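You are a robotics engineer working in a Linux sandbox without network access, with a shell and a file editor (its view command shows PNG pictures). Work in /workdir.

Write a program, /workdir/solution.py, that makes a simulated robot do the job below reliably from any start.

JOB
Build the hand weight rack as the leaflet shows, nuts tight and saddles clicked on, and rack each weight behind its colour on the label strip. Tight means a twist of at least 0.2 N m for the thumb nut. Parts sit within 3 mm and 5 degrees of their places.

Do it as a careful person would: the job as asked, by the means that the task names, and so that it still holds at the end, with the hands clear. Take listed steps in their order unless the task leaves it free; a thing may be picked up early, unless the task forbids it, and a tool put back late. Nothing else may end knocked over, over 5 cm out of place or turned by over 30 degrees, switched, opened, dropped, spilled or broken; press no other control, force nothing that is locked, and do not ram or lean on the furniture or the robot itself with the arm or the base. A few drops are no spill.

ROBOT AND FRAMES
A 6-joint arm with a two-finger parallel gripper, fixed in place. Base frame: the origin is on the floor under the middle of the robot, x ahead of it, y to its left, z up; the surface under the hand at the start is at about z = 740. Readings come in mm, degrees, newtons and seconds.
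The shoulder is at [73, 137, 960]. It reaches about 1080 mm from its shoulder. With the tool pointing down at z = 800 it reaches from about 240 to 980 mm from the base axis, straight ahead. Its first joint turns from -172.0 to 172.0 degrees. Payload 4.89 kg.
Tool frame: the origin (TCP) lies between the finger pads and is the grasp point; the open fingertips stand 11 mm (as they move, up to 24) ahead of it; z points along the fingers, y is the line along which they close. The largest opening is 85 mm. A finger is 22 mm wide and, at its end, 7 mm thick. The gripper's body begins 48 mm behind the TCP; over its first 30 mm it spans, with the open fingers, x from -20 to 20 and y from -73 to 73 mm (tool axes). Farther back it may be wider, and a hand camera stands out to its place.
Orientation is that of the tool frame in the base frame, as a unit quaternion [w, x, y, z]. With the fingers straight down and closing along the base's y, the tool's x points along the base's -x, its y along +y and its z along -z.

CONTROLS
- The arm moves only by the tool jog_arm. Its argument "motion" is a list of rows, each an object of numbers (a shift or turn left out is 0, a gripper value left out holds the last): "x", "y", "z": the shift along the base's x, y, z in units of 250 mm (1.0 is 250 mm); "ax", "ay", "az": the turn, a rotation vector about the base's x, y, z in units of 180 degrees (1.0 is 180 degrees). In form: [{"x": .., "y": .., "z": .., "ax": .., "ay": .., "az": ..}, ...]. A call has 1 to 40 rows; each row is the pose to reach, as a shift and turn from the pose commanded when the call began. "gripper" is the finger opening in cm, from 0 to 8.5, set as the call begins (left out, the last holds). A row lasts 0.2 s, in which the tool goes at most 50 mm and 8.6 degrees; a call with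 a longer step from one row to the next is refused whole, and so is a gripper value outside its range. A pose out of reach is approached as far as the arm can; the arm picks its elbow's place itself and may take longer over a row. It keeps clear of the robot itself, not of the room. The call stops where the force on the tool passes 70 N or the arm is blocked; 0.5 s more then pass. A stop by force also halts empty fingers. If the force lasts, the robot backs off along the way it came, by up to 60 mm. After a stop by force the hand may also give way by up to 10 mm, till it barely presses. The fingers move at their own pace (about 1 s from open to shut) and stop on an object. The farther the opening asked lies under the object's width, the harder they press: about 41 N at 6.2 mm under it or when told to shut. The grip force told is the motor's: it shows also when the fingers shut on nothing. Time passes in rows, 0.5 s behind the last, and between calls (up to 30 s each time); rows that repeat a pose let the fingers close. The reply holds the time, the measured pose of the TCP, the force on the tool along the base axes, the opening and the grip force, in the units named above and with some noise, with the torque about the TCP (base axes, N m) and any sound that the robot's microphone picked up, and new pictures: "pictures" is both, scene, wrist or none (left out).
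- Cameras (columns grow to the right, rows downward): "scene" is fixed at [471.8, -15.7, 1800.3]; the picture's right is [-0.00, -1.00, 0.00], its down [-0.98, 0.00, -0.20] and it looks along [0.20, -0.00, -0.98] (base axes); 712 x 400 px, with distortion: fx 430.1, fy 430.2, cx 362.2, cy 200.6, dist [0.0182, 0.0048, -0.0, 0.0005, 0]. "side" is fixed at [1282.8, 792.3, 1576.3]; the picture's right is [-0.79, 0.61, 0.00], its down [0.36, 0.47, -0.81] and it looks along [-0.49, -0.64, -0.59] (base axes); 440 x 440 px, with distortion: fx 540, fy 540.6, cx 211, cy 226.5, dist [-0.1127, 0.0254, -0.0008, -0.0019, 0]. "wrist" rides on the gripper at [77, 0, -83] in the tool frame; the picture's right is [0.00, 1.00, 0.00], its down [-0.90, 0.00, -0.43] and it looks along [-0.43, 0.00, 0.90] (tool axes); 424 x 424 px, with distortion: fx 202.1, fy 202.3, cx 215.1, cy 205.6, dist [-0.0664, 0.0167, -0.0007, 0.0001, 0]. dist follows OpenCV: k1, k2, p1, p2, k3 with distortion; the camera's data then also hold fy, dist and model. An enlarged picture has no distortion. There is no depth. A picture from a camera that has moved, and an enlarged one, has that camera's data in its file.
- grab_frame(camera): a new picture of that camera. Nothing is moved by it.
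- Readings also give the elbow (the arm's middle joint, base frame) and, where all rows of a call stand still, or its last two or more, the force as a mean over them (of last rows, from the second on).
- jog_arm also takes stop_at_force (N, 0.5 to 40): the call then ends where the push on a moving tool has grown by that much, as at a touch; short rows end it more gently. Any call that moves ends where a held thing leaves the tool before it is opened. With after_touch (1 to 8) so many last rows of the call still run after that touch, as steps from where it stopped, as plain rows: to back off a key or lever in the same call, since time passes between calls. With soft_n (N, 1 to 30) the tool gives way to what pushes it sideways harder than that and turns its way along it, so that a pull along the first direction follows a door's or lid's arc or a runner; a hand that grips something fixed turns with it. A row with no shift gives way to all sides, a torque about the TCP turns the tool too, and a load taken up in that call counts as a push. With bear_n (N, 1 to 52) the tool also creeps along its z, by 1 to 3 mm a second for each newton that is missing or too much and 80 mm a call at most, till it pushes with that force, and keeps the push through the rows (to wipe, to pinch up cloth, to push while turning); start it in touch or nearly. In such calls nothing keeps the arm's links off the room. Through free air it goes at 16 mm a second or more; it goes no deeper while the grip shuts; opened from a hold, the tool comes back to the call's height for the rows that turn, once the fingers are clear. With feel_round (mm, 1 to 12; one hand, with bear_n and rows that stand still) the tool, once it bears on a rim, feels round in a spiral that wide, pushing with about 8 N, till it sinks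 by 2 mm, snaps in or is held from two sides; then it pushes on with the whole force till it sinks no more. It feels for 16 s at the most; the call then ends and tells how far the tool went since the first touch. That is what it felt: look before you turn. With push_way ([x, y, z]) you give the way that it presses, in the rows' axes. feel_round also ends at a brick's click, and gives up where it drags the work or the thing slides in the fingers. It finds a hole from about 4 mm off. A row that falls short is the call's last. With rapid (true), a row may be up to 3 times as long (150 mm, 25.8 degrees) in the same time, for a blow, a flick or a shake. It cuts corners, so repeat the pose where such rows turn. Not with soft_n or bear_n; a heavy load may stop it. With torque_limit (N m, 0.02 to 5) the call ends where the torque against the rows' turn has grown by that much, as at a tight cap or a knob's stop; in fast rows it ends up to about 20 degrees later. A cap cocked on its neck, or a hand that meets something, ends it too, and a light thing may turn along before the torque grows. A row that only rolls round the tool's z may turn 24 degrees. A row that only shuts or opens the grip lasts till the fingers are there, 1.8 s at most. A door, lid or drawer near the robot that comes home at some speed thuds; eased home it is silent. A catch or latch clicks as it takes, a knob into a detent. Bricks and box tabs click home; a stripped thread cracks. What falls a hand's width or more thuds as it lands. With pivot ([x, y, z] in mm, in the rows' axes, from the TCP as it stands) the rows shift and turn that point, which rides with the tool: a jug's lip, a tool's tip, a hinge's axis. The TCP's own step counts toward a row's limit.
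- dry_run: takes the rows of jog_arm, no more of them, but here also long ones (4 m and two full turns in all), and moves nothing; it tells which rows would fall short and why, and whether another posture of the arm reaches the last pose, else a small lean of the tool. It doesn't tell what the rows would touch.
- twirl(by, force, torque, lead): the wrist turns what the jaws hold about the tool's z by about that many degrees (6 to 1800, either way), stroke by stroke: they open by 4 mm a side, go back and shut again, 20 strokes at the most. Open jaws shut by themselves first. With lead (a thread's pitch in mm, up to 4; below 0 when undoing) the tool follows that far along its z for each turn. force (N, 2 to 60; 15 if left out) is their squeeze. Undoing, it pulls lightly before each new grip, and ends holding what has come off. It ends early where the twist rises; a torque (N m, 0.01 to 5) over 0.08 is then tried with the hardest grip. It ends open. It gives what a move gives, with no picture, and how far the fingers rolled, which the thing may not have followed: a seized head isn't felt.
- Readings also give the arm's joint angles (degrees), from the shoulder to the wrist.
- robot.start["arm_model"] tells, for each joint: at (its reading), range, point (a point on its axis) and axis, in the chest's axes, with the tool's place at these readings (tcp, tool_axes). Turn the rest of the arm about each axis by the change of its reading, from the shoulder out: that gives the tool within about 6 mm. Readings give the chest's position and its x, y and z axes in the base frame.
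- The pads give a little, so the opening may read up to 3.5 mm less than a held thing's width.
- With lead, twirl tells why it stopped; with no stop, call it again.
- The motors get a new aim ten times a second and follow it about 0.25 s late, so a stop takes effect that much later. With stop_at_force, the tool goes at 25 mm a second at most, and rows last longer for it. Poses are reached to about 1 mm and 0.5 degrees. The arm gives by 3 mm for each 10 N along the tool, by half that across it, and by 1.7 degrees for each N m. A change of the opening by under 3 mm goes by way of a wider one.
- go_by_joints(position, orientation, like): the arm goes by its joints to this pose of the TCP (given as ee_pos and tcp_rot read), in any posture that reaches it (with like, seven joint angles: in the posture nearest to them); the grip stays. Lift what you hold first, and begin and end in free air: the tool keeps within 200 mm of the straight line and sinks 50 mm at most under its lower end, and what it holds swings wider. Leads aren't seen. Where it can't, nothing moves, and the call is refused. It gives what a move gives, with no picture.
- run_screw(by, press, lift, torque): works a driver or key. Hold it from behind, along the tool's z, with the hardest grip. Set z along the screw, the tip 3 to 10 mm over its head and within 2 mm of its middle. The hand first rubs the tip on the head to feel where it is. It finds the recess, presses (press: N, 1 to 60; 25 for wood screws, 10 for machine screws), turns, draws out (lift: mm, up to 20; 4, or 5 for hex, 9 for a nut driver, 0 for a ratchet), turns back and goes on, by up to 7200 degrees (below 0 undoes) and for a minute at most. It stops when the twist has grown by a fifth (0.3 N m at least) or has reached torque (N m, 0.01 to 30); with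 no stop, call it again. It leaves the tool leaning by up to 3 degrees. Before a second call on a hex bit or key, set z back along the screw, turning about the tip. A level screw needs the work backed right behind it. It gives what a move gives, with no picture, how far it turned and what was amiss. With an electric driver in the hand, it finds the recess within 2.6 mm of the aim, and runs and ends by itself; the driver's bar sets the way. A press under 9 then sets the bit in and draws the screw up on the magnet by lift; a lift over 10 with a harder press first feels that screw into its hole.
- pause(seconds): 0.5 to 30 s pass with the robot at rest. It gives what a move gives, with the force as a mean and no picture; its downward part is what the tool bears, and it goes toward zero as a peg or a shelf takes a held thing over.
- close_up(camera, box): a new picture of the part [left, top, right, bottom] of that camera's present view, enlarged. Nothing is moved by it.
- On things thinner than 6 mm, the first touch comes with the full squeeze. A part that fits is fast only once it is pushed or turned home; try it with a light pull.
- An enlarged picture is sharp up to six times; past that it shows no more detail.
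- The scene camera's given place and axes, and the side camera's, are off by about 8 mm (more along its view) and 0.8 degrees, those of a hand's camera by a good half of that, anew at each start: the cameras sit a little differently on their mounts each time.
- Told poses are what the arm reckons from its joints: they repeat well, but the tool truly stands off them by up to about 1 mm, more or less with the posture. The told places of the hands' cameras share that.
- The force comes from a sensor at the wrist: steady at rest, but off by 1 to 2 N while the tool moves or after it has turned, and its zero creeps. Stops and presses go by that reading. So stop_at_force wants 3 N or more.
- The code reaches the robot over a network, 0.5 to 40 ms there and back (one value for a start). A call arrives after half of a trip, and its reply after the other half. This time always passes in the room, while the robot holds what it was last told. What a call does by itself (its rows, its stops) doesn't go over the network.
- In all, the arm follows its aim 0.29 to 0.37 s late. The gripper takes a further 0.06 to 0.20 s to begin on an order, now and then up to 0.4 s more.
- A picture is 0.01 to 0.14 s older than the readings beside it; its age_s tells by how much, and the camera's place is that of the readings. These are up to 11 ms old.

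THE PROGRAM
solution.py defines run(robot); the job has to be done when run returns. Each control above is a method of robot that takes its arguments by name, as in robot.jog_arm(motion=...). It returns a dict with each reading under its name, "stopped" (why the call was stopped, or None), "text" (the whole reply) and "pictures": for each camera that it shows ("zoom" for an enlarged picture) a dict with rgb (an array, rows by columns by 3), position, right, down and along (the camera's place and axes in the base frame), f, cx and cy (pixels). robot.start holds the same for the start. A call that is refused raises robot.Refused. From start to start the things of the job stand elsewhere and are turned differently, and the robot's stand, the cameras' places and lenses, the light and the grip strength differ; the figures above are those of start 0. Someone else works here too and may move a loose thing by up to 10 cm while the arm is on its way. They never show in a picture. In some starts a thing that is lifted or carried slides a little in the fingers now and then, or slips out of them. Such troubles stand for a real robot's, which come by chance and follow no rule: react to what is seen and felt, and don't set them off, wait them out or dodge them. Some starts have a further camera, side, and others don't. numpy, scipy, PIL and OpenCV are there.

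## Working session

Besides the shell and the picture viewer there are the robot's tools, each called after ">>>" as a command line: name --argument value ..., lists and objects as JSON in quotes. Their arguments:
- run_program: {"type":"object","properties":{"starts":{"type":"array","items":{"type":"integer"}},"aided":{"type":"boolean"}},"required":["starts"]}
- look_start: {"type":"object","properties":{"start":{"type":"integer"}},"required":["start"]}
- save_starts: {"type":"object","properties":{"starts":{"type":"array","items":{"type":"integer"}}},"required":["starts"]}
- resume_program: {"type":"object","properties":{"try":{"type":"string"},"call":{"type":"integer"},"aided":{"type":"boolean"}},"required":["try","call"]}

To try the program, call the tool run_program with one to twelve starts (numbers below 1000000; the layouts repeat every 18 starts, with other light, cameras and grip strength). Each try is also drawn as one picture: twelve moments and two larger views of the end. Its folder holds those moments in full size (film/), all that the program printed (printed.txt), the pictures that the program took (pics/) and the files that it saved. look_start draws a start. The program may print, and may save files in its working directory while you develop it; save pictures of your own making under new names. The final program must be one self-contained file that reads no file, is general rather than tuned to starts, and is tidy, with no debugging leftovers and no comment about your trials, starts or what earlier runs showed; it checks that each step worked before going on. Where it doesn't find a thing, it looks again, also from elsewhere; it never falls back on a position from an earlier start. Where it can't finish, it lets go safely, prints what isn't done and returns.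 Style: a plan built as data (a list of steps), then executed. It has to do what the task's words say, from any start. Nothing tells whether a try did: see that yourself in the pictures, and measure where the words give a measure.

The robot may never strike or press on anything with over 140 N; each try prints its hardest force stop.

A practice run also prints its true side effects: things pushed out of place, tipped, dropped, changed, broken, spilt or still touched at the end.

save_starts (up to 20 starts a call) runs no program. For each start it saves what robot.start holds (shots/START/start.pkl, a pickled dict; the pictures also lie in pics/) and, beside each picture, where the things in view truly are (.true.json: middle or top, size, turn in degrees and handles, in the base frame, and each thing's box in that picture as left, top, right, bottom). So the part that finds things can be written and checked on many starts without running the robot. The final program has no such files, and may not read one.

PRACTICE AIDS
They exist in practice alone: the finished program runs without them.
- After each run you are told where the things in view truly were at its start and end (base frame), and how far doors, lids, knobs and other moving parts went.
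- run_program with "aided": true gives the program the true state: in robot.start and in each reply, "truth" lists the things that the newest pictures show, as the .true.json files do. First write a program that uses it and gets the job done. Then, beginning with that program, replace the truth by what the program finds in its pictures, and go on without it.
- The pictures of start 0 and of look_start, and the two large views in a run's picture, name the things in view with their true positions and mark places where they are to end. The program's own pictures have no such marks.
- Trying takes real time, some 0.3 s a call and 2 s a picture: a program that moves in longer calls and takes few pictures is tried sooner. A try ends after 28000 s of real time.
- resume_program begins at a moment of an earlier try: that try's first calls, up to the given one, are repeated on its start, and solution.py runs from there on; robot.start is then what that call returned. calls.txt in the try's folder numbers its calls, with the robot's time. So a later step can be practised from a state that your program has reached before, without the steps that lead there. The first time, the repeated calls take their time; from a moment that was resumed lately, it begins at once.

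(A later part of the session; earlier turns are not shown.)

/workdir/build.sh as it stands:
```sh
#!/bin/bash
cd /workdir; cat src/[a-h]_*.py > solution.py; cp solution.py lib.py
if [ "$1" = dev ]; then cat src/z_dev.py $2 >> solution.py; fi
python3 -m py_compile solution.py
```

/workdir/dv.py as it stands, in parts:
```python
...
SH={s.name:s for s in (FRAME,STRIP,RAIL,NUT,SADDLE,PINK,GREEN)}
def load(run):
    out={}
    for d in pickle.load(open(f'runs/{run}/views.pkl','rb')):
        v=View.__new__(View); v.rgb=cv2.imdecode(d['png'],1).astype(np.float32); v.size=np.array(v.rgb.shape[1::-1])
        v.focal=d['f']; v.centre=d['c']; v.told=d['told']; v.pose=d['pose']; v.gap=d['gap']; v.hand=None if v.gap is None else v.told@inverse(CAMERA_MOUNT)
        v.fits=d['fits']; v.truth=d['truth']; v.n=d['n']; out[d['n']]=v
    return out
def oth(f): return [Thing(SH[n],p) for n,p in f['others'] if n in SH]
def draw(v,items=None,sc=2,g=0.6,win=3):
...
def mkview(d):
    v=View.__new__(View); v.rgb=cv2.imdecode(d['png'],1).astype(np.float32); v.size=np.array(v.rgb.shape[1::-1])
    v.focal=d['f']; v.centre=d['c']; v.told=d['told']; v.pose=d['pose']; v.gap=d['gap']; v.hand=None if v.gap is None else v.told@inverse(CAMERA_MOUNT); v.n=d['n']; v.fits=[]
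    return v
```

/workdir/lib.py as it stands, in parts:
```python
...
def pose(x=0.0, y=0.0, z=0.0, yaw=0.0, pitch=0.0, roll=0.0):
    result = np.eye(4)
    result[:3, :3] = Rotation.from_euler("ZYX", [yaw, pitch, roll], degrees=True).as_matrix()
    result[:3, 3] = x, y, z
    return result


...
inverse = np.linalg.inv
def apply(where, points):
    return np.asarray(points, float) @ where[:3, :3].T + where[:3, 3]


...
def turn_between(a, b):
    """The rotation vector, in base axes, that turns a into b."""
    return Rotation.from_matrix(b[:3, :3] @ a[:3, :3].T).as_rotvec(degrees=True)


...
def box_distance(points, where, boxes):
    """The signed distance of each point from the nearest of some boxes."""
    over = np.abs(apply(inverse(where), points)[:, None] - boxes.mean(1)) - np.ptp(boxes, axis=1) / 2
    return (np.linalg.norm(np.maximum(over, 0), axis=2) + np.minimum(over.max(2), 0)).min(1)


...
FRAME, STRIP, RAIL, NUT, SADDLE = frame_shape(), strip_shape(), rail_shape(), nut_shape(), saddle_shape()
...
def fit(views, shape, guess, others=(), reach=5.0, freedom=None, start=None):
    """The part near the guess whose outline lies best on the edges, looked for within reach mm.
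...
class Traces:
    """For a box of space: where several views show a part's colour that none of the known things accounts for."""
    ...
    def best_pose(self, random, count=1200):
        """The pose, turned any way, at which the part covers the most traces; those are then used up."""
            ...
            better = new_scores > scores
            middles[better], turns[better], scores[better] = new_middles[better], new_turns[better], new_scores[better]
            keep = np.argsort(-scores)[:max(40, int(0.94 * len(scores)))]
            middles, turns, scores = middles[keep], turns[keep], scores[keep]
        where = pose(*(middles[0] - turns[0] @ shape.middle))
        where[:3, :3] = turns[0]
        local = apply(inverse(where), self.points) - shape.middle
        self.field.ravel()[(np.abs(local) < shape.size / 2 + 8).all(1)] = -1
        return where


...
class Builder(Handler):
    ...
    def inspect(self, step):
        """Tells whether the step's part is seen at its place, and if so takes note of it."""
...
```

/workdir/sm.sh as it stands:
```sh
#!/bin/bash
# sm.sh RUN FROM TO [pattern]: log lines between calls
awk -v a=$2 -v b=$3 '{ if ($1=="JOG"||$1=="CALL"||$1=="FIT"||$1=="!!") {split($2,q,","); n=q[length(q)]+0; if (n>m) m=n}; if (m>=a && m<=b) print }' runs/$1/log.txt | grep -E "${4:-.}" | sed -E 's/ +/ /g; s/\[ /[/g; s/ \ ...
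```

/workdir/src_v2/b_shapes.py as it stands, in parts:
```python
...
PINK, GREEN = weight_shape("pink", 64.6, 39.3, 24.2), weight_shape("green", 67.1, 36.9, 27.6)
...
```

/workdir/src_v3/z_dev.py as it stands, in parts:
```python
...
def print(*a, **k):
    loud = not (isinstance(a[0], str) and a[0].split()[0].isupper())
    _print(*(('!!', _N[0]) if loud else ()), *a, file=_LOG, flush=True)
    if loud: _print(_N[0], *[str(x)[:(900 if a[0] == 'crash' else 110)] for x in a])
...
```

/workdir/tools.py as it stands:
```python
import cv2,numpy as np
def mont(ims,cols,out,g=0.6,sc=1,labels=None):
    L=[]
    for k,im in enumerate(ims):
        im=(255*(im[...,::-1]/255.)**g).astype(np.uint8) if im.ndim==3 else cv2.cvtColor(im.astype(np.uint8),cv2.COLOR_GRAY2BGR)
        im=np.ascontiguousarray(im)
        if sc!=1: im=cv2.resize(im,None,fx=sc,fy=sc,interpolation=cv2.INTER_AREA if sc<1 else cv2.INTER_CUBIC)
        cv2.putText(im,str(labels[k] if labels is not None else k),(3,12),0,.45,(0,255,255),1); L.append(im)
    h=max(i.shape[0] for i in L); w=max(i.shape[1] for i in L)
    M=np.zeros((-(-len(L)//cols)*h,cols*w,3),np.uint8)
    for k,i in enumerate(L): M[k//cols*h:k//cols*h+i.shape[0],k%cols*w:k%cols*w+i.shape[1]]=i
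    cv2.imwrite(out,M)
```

```bash
cd /workdir; cat > st.py <<'E'
import glob,re,sys,numpy as np,collections
np.set_printoptions(precision=2,suppress=True,linewidth=200)
D=collections.defaultdict(list)
for f in glob.glob('runs/%s*/log.txt'%sys.argv[1]):
    for l in open(f):
        w=l.split()
        if w and w[0] in('PLACED','INSERT','HELD'):
            kind=next(k for k in('saddle','nut','strip','rail','pink','green') if k in l)
            nums=[float(x) for x in re.findall(r'-?\d+\.\d*',l)]
            D[w[0],kind,w[-1] if w[0]=='INSERT' and kind=='saddle' else ''].append(nums)
for k in sorted(D):
    a=np.array(D[k]); print(*k,len(a),'min',a.min(0),'med',np.median(a,0),'max',a.max(0))
E
python3 st.py 014 | sed 's/  */ /g' | grep -E "PLACED|INSERT saddle"
```

```text
INSERT saddle False 49 min [-0.9 -1.66 -0.83 -1.09] med [ 4.4 -0.54 0.01 -0.53] max [ 5.7 1.24 0.59 -0.04]
INSERT saddle True 56 min [-1.1 -1.87 -0.27 -1.06] med [-0.3 -0.84 -0.01 -0.47] max [6.4 1.07 0.43 0.18]
PLACED green 28 min [ 0.66 -1.67 -0.84 0.29 -0.65 -0.44 -0.65] med [ 0.75 0.11 0.02 1.06 -0.13 0.39 -0.18] max [0.87 0.98 0.46 1.57 0.13 0.74 0.3 ]
PLACED nut 14 min [ 0.88 -0.36 -0.76 -0.31 -0.64 -1. -31.43] med [ 0.99 0.07 -0.12 0.12 -0.39 -0.14 -28.81] max [ 1. 0.58 0.65 0.5 0.41 0.71 -26.81]
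PLACED pink 28 min [ 0.58 -1.54 -1.46 0.11 -0.4 -0.28 -0.47] med [ 0.7 0.1 0.03 1.02 -0.05 0.36 -0.02] max [0.77 1.26 1.12 1.78 0.47 1. 0.31]
PLACED rail 15 min [ 0.98 -1.04 -0.72 -0.51 -0.51 -0.1 -0.15] med [ 0.99 -0.23 -0.47 -0.3 -0.31 -0.02 0. ] max [1. 0.83 0.54 0.01 0.21 0.12 0.22]
PLACED saddle 56 min [ 0.8 -1.46 -0.25 -1.97 -0.21 -0.54 -0.51] med [ 0.94 0.53 0.12 -0.69 0.11 -0.09 -0.01] max [0.99 1.38 0.55 0.01 0.69 0.78 0.36]
PLACED strip 19 min [ 0.74 -3.77 -1.19 -1.49 -0.7 -2.46 -0.35] med [ 0.94 -0.24 0.03 -0.33 0.03 -0.15 -0.02] max [1. 2.21 0.66 6.36 0.99 0.42 0.65]
```

```bash
cd /workdir; export OMP_NUM_THREADS=1; ./build.sh dev; cat > x3.py <<'E'
from refit import *
o=[o for o in S if o['run']=='014_start195' and 228 in o['f']['ns']][0]; P=o['f']['pose']
for t in oth(o['f'])[:4]: print(t.shape.name,box_distance(apply(P,[(0,-12,8),(0,12,8)]),t.pose,t.shape.boxes))
import collections
D=collections.defaultdict(list)
for o in S:
    f=o['f']
    if f['who'][-2] in('inspect','measure_held') and f['match']>.55 and (f['start'] is None):
        sh=SH[f['shape']]; key=(o['run'],f['ns'][0])
        if key in D: continue
        D[key]=0
        t=fit([mkview(d) for d in o['views']],sh,f['guess'],oth(f),f['reach'],f['freedom'])
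        nx=[p for p in S if p['run']==o['run'] and p['f']['ns'][0]==f['ns'][0]+1 and p['f']['start'] is not None]
        if nx: t=fit([mkview(d) for d in nx[0]['views']],sh,f['guess'],oth(f),2,f['freedom'],t.pose)
        d=inverse(f['guess'])@t.pose; s=np.sign(f['guess'][:3,0]@o['views'][0]['told'][:3,2])
        D[f['who'][-2],sh.name,0].append(np.r_[t.match,d[:3,3]*[s,s,1],turn_between(np.eye(4),d)*[s,s,1]])
for k in sorted(k for k in D if len(k)==3):
    a=np.array(D[k]); print(*k[:2],len(a),'min',a.min(0),'med',np.median(a,0),'max',a.max(0))
E
python3 x3.py | sed 's/  */ /g'
```

```text
frame [52.95 29.18]
rail [62.95 86.94]
rail [11.09 35.08]
thumb nut [234.03 231.96]
inspect green weight 28 min [ 0.87 -1.28 -0.89 -0.65 -0.38 -0.53 -0.65] med [ 0.94 0.32 0.03 0.39 -0.04 0.32 -0.16] max [0.96 1.43 0.6 1.03 0.49 0.66 0.26]
inspect label strip 15 min [ 1. -0.65 -0.95 -0.92 -0.47 -0.24 -0.35] med [ 1. 0.47 -0.17 0.08 0.04 -0.01 -0.04] max [1. 1.75 0.63 0.63 0.26 0.25 0.45]
inspect pink weight 28 min [ 0.89 -1.01 -1.06 -0.81 -0.55 -0.58 -0.48] med [ 0.95 0.52 0.09 0.31 0.02 0.16 -0.1 ] max [0.99 1.39 1.11 1.18 0.59 0.61 0.29]
inspect rail 15 min [ 0.97 -0.81 -0.58 -0.21 0.04 -0.18 -0.16] med [ 0.99 0.12 0.4 -0.01 0.31 0.03 -0. ] max [1. 1.05 0.73 0.27 0.61 0.16 0.22]
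inspect saddle 56 min [ 0.82 -0.16 -0.54 -1.35 -0.85 -0.69 -0.51] med [ 0.94 0.54 0.07 -0.51 0.02 -0.16 -0. ] max [0.99 1.38 0.56 0.15 0.36 0.34 0.37]
inspect thumb nut 14 min [ 0.6 -0.58 -0.76 -0.31 -0.44 -0.12 -31.4 ] med [ 0.99 -0.23 -0.04 0.2 0.05 0.56 -28.59] max [1. 0.41 0.76 0.53 0.52 1.2 0.47]
measure_held green weight 15 min [ 0.92 -0.3 -0.22 -3.48 -0.11 0.46 -0.14] med [ 0.99 -0.19 -0.11 -0.26 0.01 0.63 -0.05] max [ 0.99 -0.06 0.1 0.36 0.1 0.82 0.12]
measure_held label strip 16 min [ 1. 0.03 -0.72 -6.05 -0.07 -1.09 -0.05] med [ 1. 0.35 -0.02 -0.65 0.04 0.04 0. ] max [1. 4.57 0.13 0.01 0.1 0.23 0.1 ]
measure_held pink weight 14 min [ 0.85 -0.32 -0.42 -2.11 -0.09 0.34 -0.36] med [ 0.99 -0.24 -0.14 -0.28 0.03 0.69 -0.15] max [ 1. -0.12 0.24 0.35 0.12 0.89 0.22]
measure_held rail 15 min [ 0.9 0.07 -0.12 -3.55 -0.19 -0.36 -0.13] med [ 0.96 0.33 0.04 -0.08 0.03 -0.28 -0.02] max [ 0.97 0.75 0.13 0.28 0.26 -0.12 0.03]
measure_held saddle 105 min [ 0.71 -0.26 -0.13 -2.03 -0.26 -0.64 -0.2 ] med [ 0.88 0.26 -0. -0.07 -0.02 -0.13 0.01] max [0.94 0.79 0.2 0.67 1.41 0.3 0.29]
measure_held thumb nut 14 min [ 0.81 -0.41 -0.29 -0.33 -0.8 0.02 -0.07] med [ 0.99 -0.08 0.01 0.1 0.05 0.4 -0.01] max [1. 0.09 0.21 1.79 0.32 0.88 0.04]
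```

```bash
cd /workdir; export OMP_NUM_THREADS=1; cat > x3.py <<'E'
from refit import *
o=[o for o in S if o['run']=='014_start195' and 227 in o['f']['ns']][0]; P=o['f']['pose']; v=mkview(o['views'][0])
O=oth(o['f']); t=fit([v],RAIL,O[2].pose); print(t.match,box_distance(apply(P,[(0,-12,8),(0,12,8)]),t.pose,t.shape.boxes))
V=load('014_start195')
mont([draw(v,[(RAIL,O[2].pose,[]),(STRIP,P,[])],1.6),draw(V[229],[(RAIL,O[2].pose,[]),(STRIP,P,[])],1.6)],2,'v/a.png',1,1,[227,229])
E
python3 x3.py; grep "reach_round feel" runs/014_start195/log.txt | sed 's/  */ /g' | grep -E " 77[0-9]" | cut -c1-130
```

```text
0.4714285714285714 [12.34 36.34]
JOG 235 take reach_round feel [ 626. -190. 774.] y45 t0 by [ -0.02 -0.34 -16.06] err [0.32 0.04 7.16] [-0.09 0.14 0.1 ] gap 28.2 F
JOG 259 take reach_round feel [ 625. -190. 774.] y44 t0 by [ 0.38 0.29 -16.28] err [-0.38 -0.39 7.28] [-0.06 -0.22 -0.08] gap 28.2
JOG 284 take reach_round feel [ 625. -190. 774.] y44 t0 by [ 0.72 0.74 -16.35] err [-0.52 -0.64 7.15] [ 0.27 -0.04 -0.07] gap 28.2
JOG 308 take reach_round feel [ 626. -189. 774.] y45 t0 by [ 0.1 -0.3 -16.12] err [0.4 0.5 7.42] [-0.09 -0.14 0.24] gap 28.2 F [-0
JOG 332 take reach_round feel [ 626. -189. 774.] y44 t0 by [ -0.08 -0.42 -16.34] err [0.28 0.32 7.04] [ 0.15 -0.34 0.03] gap 28.2 
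JOG 355 take reach_round feel [ 625. -190. 774.] y45 t0 by [ -0.36 -0.03 -17.11] err [ 0.06 -0.07 7.51] [ 0.14 -0.16 0.11] gap 28.
JOG 380 take reach_round feel [ 626. -190. 774.] y44 t0 by [ -0.29 0.02 -15.98] err [ 0.19 -0.22 7.08] [-0.16 0.08 -0.12] gap 28.2
```

View /workdir/v/a.png

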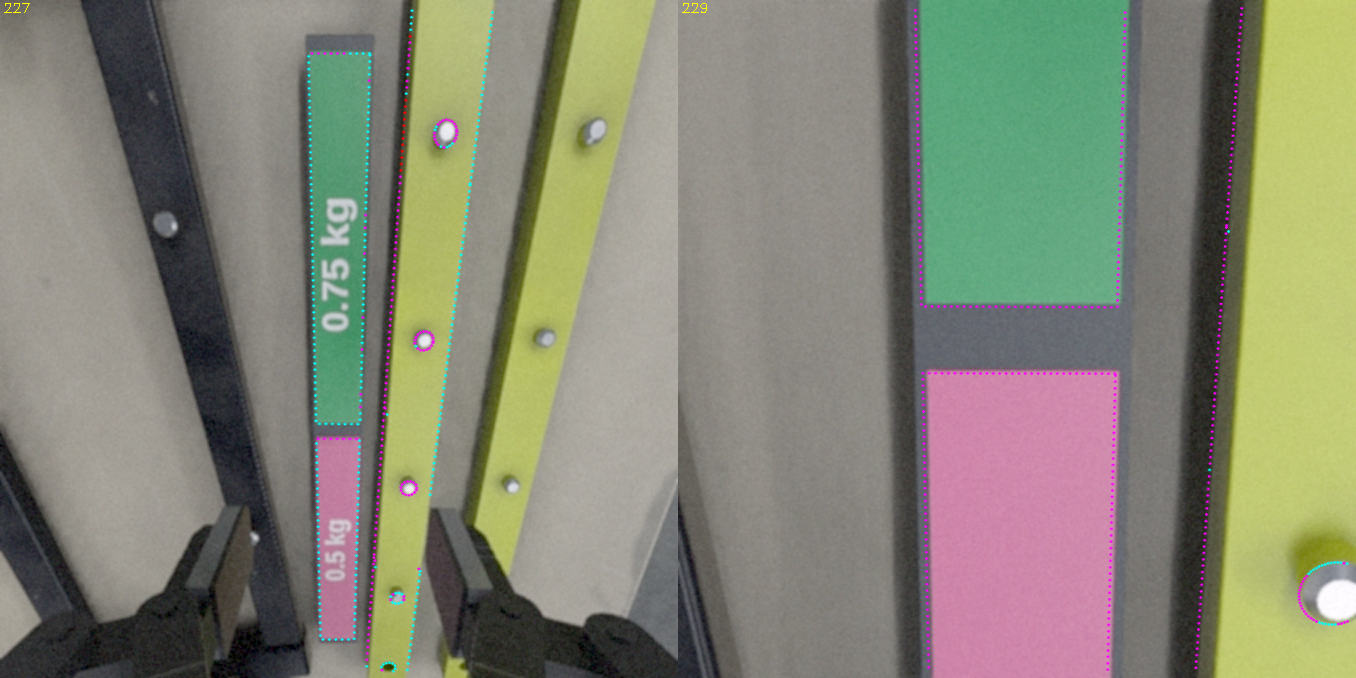

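```bash
cd /workdir; export OMP_NUM_THREADS=1; W=140 ./sm.sh 014_start181 108 137 "JOG|IDENT" | cut -c1-150 | tail -12;  W=700 ./sm.sh 014_start181 137 137 "CALL" | cut -c100-; W=140 ./sm.sh 014_start183 100 118 "JOG|IDENT" | tail -7; cat > x3.py <<'E'
from dv import *
import re
for run in('014_start181','014_start183','014_start182','014_start187'):
    V=load(run); L=[l.split() for l in open(f'runs/{run}/log.txt')]
    ns=[int(w[1])+1 for w in L if w[0]=='JOG' and w[2]=='hunt' and w[3]=='look_round' and int(w[1])+1 in V]
    print(run,ns)
E
python3 x3.py
```

```text
JOG 119 hunt look_round move [329 -240 981.] y-42 t3 by [-492.33 -343.36 -71.38] err [-0.37 0.06 0.08] [0.02 -0.27 0.04] gap 85.3 F [-0.7, 1
JOG 121 hunt look_round move [488 -162 979.] y-46 t37 by [158.32 79.05 -2.09] err [-0.02 -1.05 -0.31] [-0.02 -0.06 -0.09] gap 85.3 F [0.5, 1
JOG 123 hunt look_round move [467 -361 947.] y-42 t41 by [-21.34 -198.82 -31.63] err [0.34 0.52 0.13] [-0.01 -0.2 -0.03] gap 85.3 F [-0.7, 1
JOG 125 hunt look_round move [270 -407 980.] y-37 t37 by [-196.71 -45.83 31.97] err [0.01 -0.57 0.23] [0.03 0.24 0.31] gap 85.3 F [-1.4, 1.2
JOG 127 identify look_round move [96 -369 1106.] y-84 t9 by [-178.3 38.91 130.39] err [4.5 -1.11 -3.89] [0.46 -1.1 1.29] gap 85.3 F [-1.7, 3
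JOG 128 identify look_round move [92 -367 1111.] y-85 t9 by [-4.5 1.11 3.89] err [0.1 0.69 0.41] [0.08 0.39 -0.21] gap 85.3 F [-1.3, 2.7, 2.
JOG 130 identify look_round move [264 -450 1099.] y-89 t37 by [171.72 -82.82 -11.09] err [0.38 -0.18 -0.41] [-0.11 0.1 0.19] gap 85.3 F [-0.
JOG 132 identify look_round move [110 -580 1068.] y-85 t41 by [-153.78 -130.74 -32.18] err [0.28 0.64 0.68] [0.42 0.06 -0.25] gap 85.3 F [-1
JOG 134 identify look_round move [28 -533 1082.] y-83 t32 by [-173.98 101.97 32.08] err [92.18 -54.57 -17.08] [12.61 19.12 4.39] gap 85.3 F 
JOG 135 identify look_round move [29 -533 1082.] y-83 t32 by [-92.18 54.57 17.08] err [92.88 -54.47 -17.58] [12.6 19.28 4.41] gap 85.3 F [-1
JOG 136 identify look_round move [29 -533 1082.] y-83 t32 by [-92.88 54.47 17.58] err [92.88 -54.47 -17.68] [12.6 19.28 4.41] gap 85.3 F [-1
JOG 137 identify look_round move [29 -533 1082.] y-83 t32 by [-92.88 54.47 17.68] err [92.88 -54.47 -17.68] [12.6 19.28 4.41] gap 85.3 F [-1
5.3 0.0 ["out of reach, approached as far as the arm can: row 1 (row 1: the arm would meet the robot's body; short by 27.0 mm and 6.0 degrees)"]
JOG 109 hunt look_round move [470 -139 979.] y-45 t37 by [141.87 93.26 4.09] err [0.23 -0.26 -0.19] [-0.03 -0.04 -0.34] gap 85.2 F [0.3, 0.2
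JOG 111 hunt look_round move [451 -339 947.] y-41 t41 by [-18.84 -200.45 -31.94] err [-0.26 -0.05 0.24] [-0.02 -0.26 -0.08] gap 85.2 F [-0.2
JOG 113 hunt look_round move [255 -386 980.] y-37 t36 by [-196.21 -46.98 32.45] err [-0.19 0.28 0.65] [-0.24 0.26 0.18] gap 85.2 F [-0.3, 0.
JOG 115 identify look_round move [136 -373 1053.] y-71 t12 by [-177.95 19.68 108.28] err [58.85 -6.48 -35.78] [7.89 -10.35 17.37] gap 85.2 F
JOG 116 identify look_round move [136 -373 1052.] y-71 t12 by [-58.85 6.48 35.78] err [58.95 -6.58 -35.88] [8.05 -10.34 17.37] gap 85.2 F [0
JOG 117 identify look_round move [136 -373 1052.] y-71 t12 by [-58.95 6.58 35.88] err [58.95 -6.58 -35.88] [8.05 -10.34 17.37] gap 85.2 F [0
JOG 118 identify look_round move [136 -373 1052.] y-71 t12 by [-58.95 6.58 35.88] err [58.95 -6.58 -35.88] [8.05 -10.34 17.37] gap 85.2 F [0
014_start181 [96, 98, 100, 102, 120, 122, 124, 126]
014_start183 [92, 94, 96, 98, 108, 110, 112, 114]
014_start182 [90, 92, 94, 96, 122, 124, 126, 128, 130, 132, 134, 136, 138, 140, 142, 144, 293, 295, 297, 299, 315, 317, 319, 321, 337, 339, 341, 343, 359, 361, 363, 365]
014_start187 [682, 684, 686, 688, 722, 724, 726, 728]
```

```bash
cd /workdir; export OMP_NUM_THREADS=1; cat > x3.py <<'E'
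import lib,inspect,textwrap
from dv import *
src=textwrap.dedent(inspect.getsource(Traces.best_pose)).replace("    return where","    return where,scores[0]/np.abs(weights).sum()"); exec(src,lib.__dict__); Traces.best_pose=lib.best_pose
for run,n0,shapes in(('014_start181',96,[PINK]),('014_start181',120,[PINK]),('014_start183',92,[PINK,GREEN,RAIL]),('014_start183',108,[PINK,STRIP,NUT,SADDLE]),('014_start182',293,[STRIP,NUT,SADDLE]),('014_start187',722,[PINK,SADDLE,NUT])):
    V=load(run); vs=[V[n0+2*k] for k in range(4)]
    f=[f for n in V if n<n0 for f in V[n].fits if f['others']][-1]; O=oth(f)
    A=sum(np.eye(3)-np.outer(v.pose[:3,2],v.pose[:3,2]) for v in vs); tb=O[0].pose[2,3]
    spot=np.r_[np.mean([v.pose[:2,3] for v in vs[1::2]],0),tb]
    for sh in shapes:
        O2=[o for o in O if o.shape is not sh or o.pose[2,3]>tb+10]
        T=Traces(vs,sh,O2,spot-[260,260,0],spot+[260,260,150]); out=[]
        for k in range(3):
            r=T.best_pose(np.random.default_rng(k))
            if r is None: break
            m=apply(r[0],sh.middle); d=min([np.linalg.norm(m-t['middle']) for v in vs for t in v.truth if sh.name.split()[-1]==t['name'].split()[-1]]+[999])
            out.append('%.2f(%d)'%(r[1],d))
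        print(run,n0,sh.name,*out)
E
python3 x3.py
```

```text
Traceback (most recent call last):
  File "/workdir/x3.py", line 15, in <module>
    m=apply(r[0],sh.middle); d=min([np.linalg.norm(m-t['middle']) for v in vs for t in v.truth if sh.name.split()[-1]==t['name'].split()[-1]]+[999])
                                                     ~^^^^^^^^^^
KeyError: 'middle'
```

```bash
cd /workdir; export OMP_NUM_THREADS=1; python3 -c "
from dv import *
print(load('014_start183')[92].truth[1])"; sed -i "s/t\['middle'\]/next(x for k,x in t.items() if 'middle' in k)/" x3.py; python3 x3.py
```

```text
{'name': 'rack rail', 'centre': [602.0, -28.0, 751.0], 'size': [376.0, 25.0, 23.0], 'yaw': -137.0, 'tilt': 0, 'foot_top_z': [740.0, 763.0]}Traceback (most recent call last):
  File "/workdir/x3.py", line 15, in <module>
    m=apply(r[0],sh.middle); d=min([np.linalg.norm(m-next(x for k,x in t.items() if 'middle' in k)) for v in vs for t in v.truth if sh.name.split()[-1]==t['name'].split()[-1]]+[999])
                                                     ~~~~^^^^^^^^^^^^^^^^^^^^^^^^^^^^^^^^^^^^^^^^^
StopIteration
```

```bash
cd /workdir; export OMP_NUM_THREADS=1; sed -i "s/next(x for k,x in t.items() if 'middle' in k)/t['centre']/" x3.py; python3 x3.py
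```

```text
014_start181 96 pink weight 0.20(158) 0.02(122) -0.09(160)
014_start181 120 pink weight -0.22(999)
014_start183 92 pink weight 0.38(90) -0.05(130) -0.23(42)
014_start183 92 green weight 0.08(83)
014_start183 92 rail 0.80(5) 0.77(6) 0.53(50)
014_start183 108 pink weight -0.20(930)
014_start183 108 label strip 0.32(585) 0.31(81) 0.32(386)
014_start183 108 thumb nut 0.68(706) 0.66(376) 0.69(342)
014_start183 108 saddle 0.74(2) 0.75(3) 0.71(3)
014_start182 293 label strip 0.79(1) 0.35(22) 0.24(242)
014_start182 293 thumb nut 0.81(80) 0.76(343) 0.75(111)
014_start182 293 saddle 0.65(146) 0.68(209) 0.63(270)
014_start187 722 pink weight 0.80(1)
014_start187 722 saddle 0.50(125) 0.50(111) 0.41(104)
014_start187 722 thumb nut 0.53(124) 0.57(86) 0.53(56)
```

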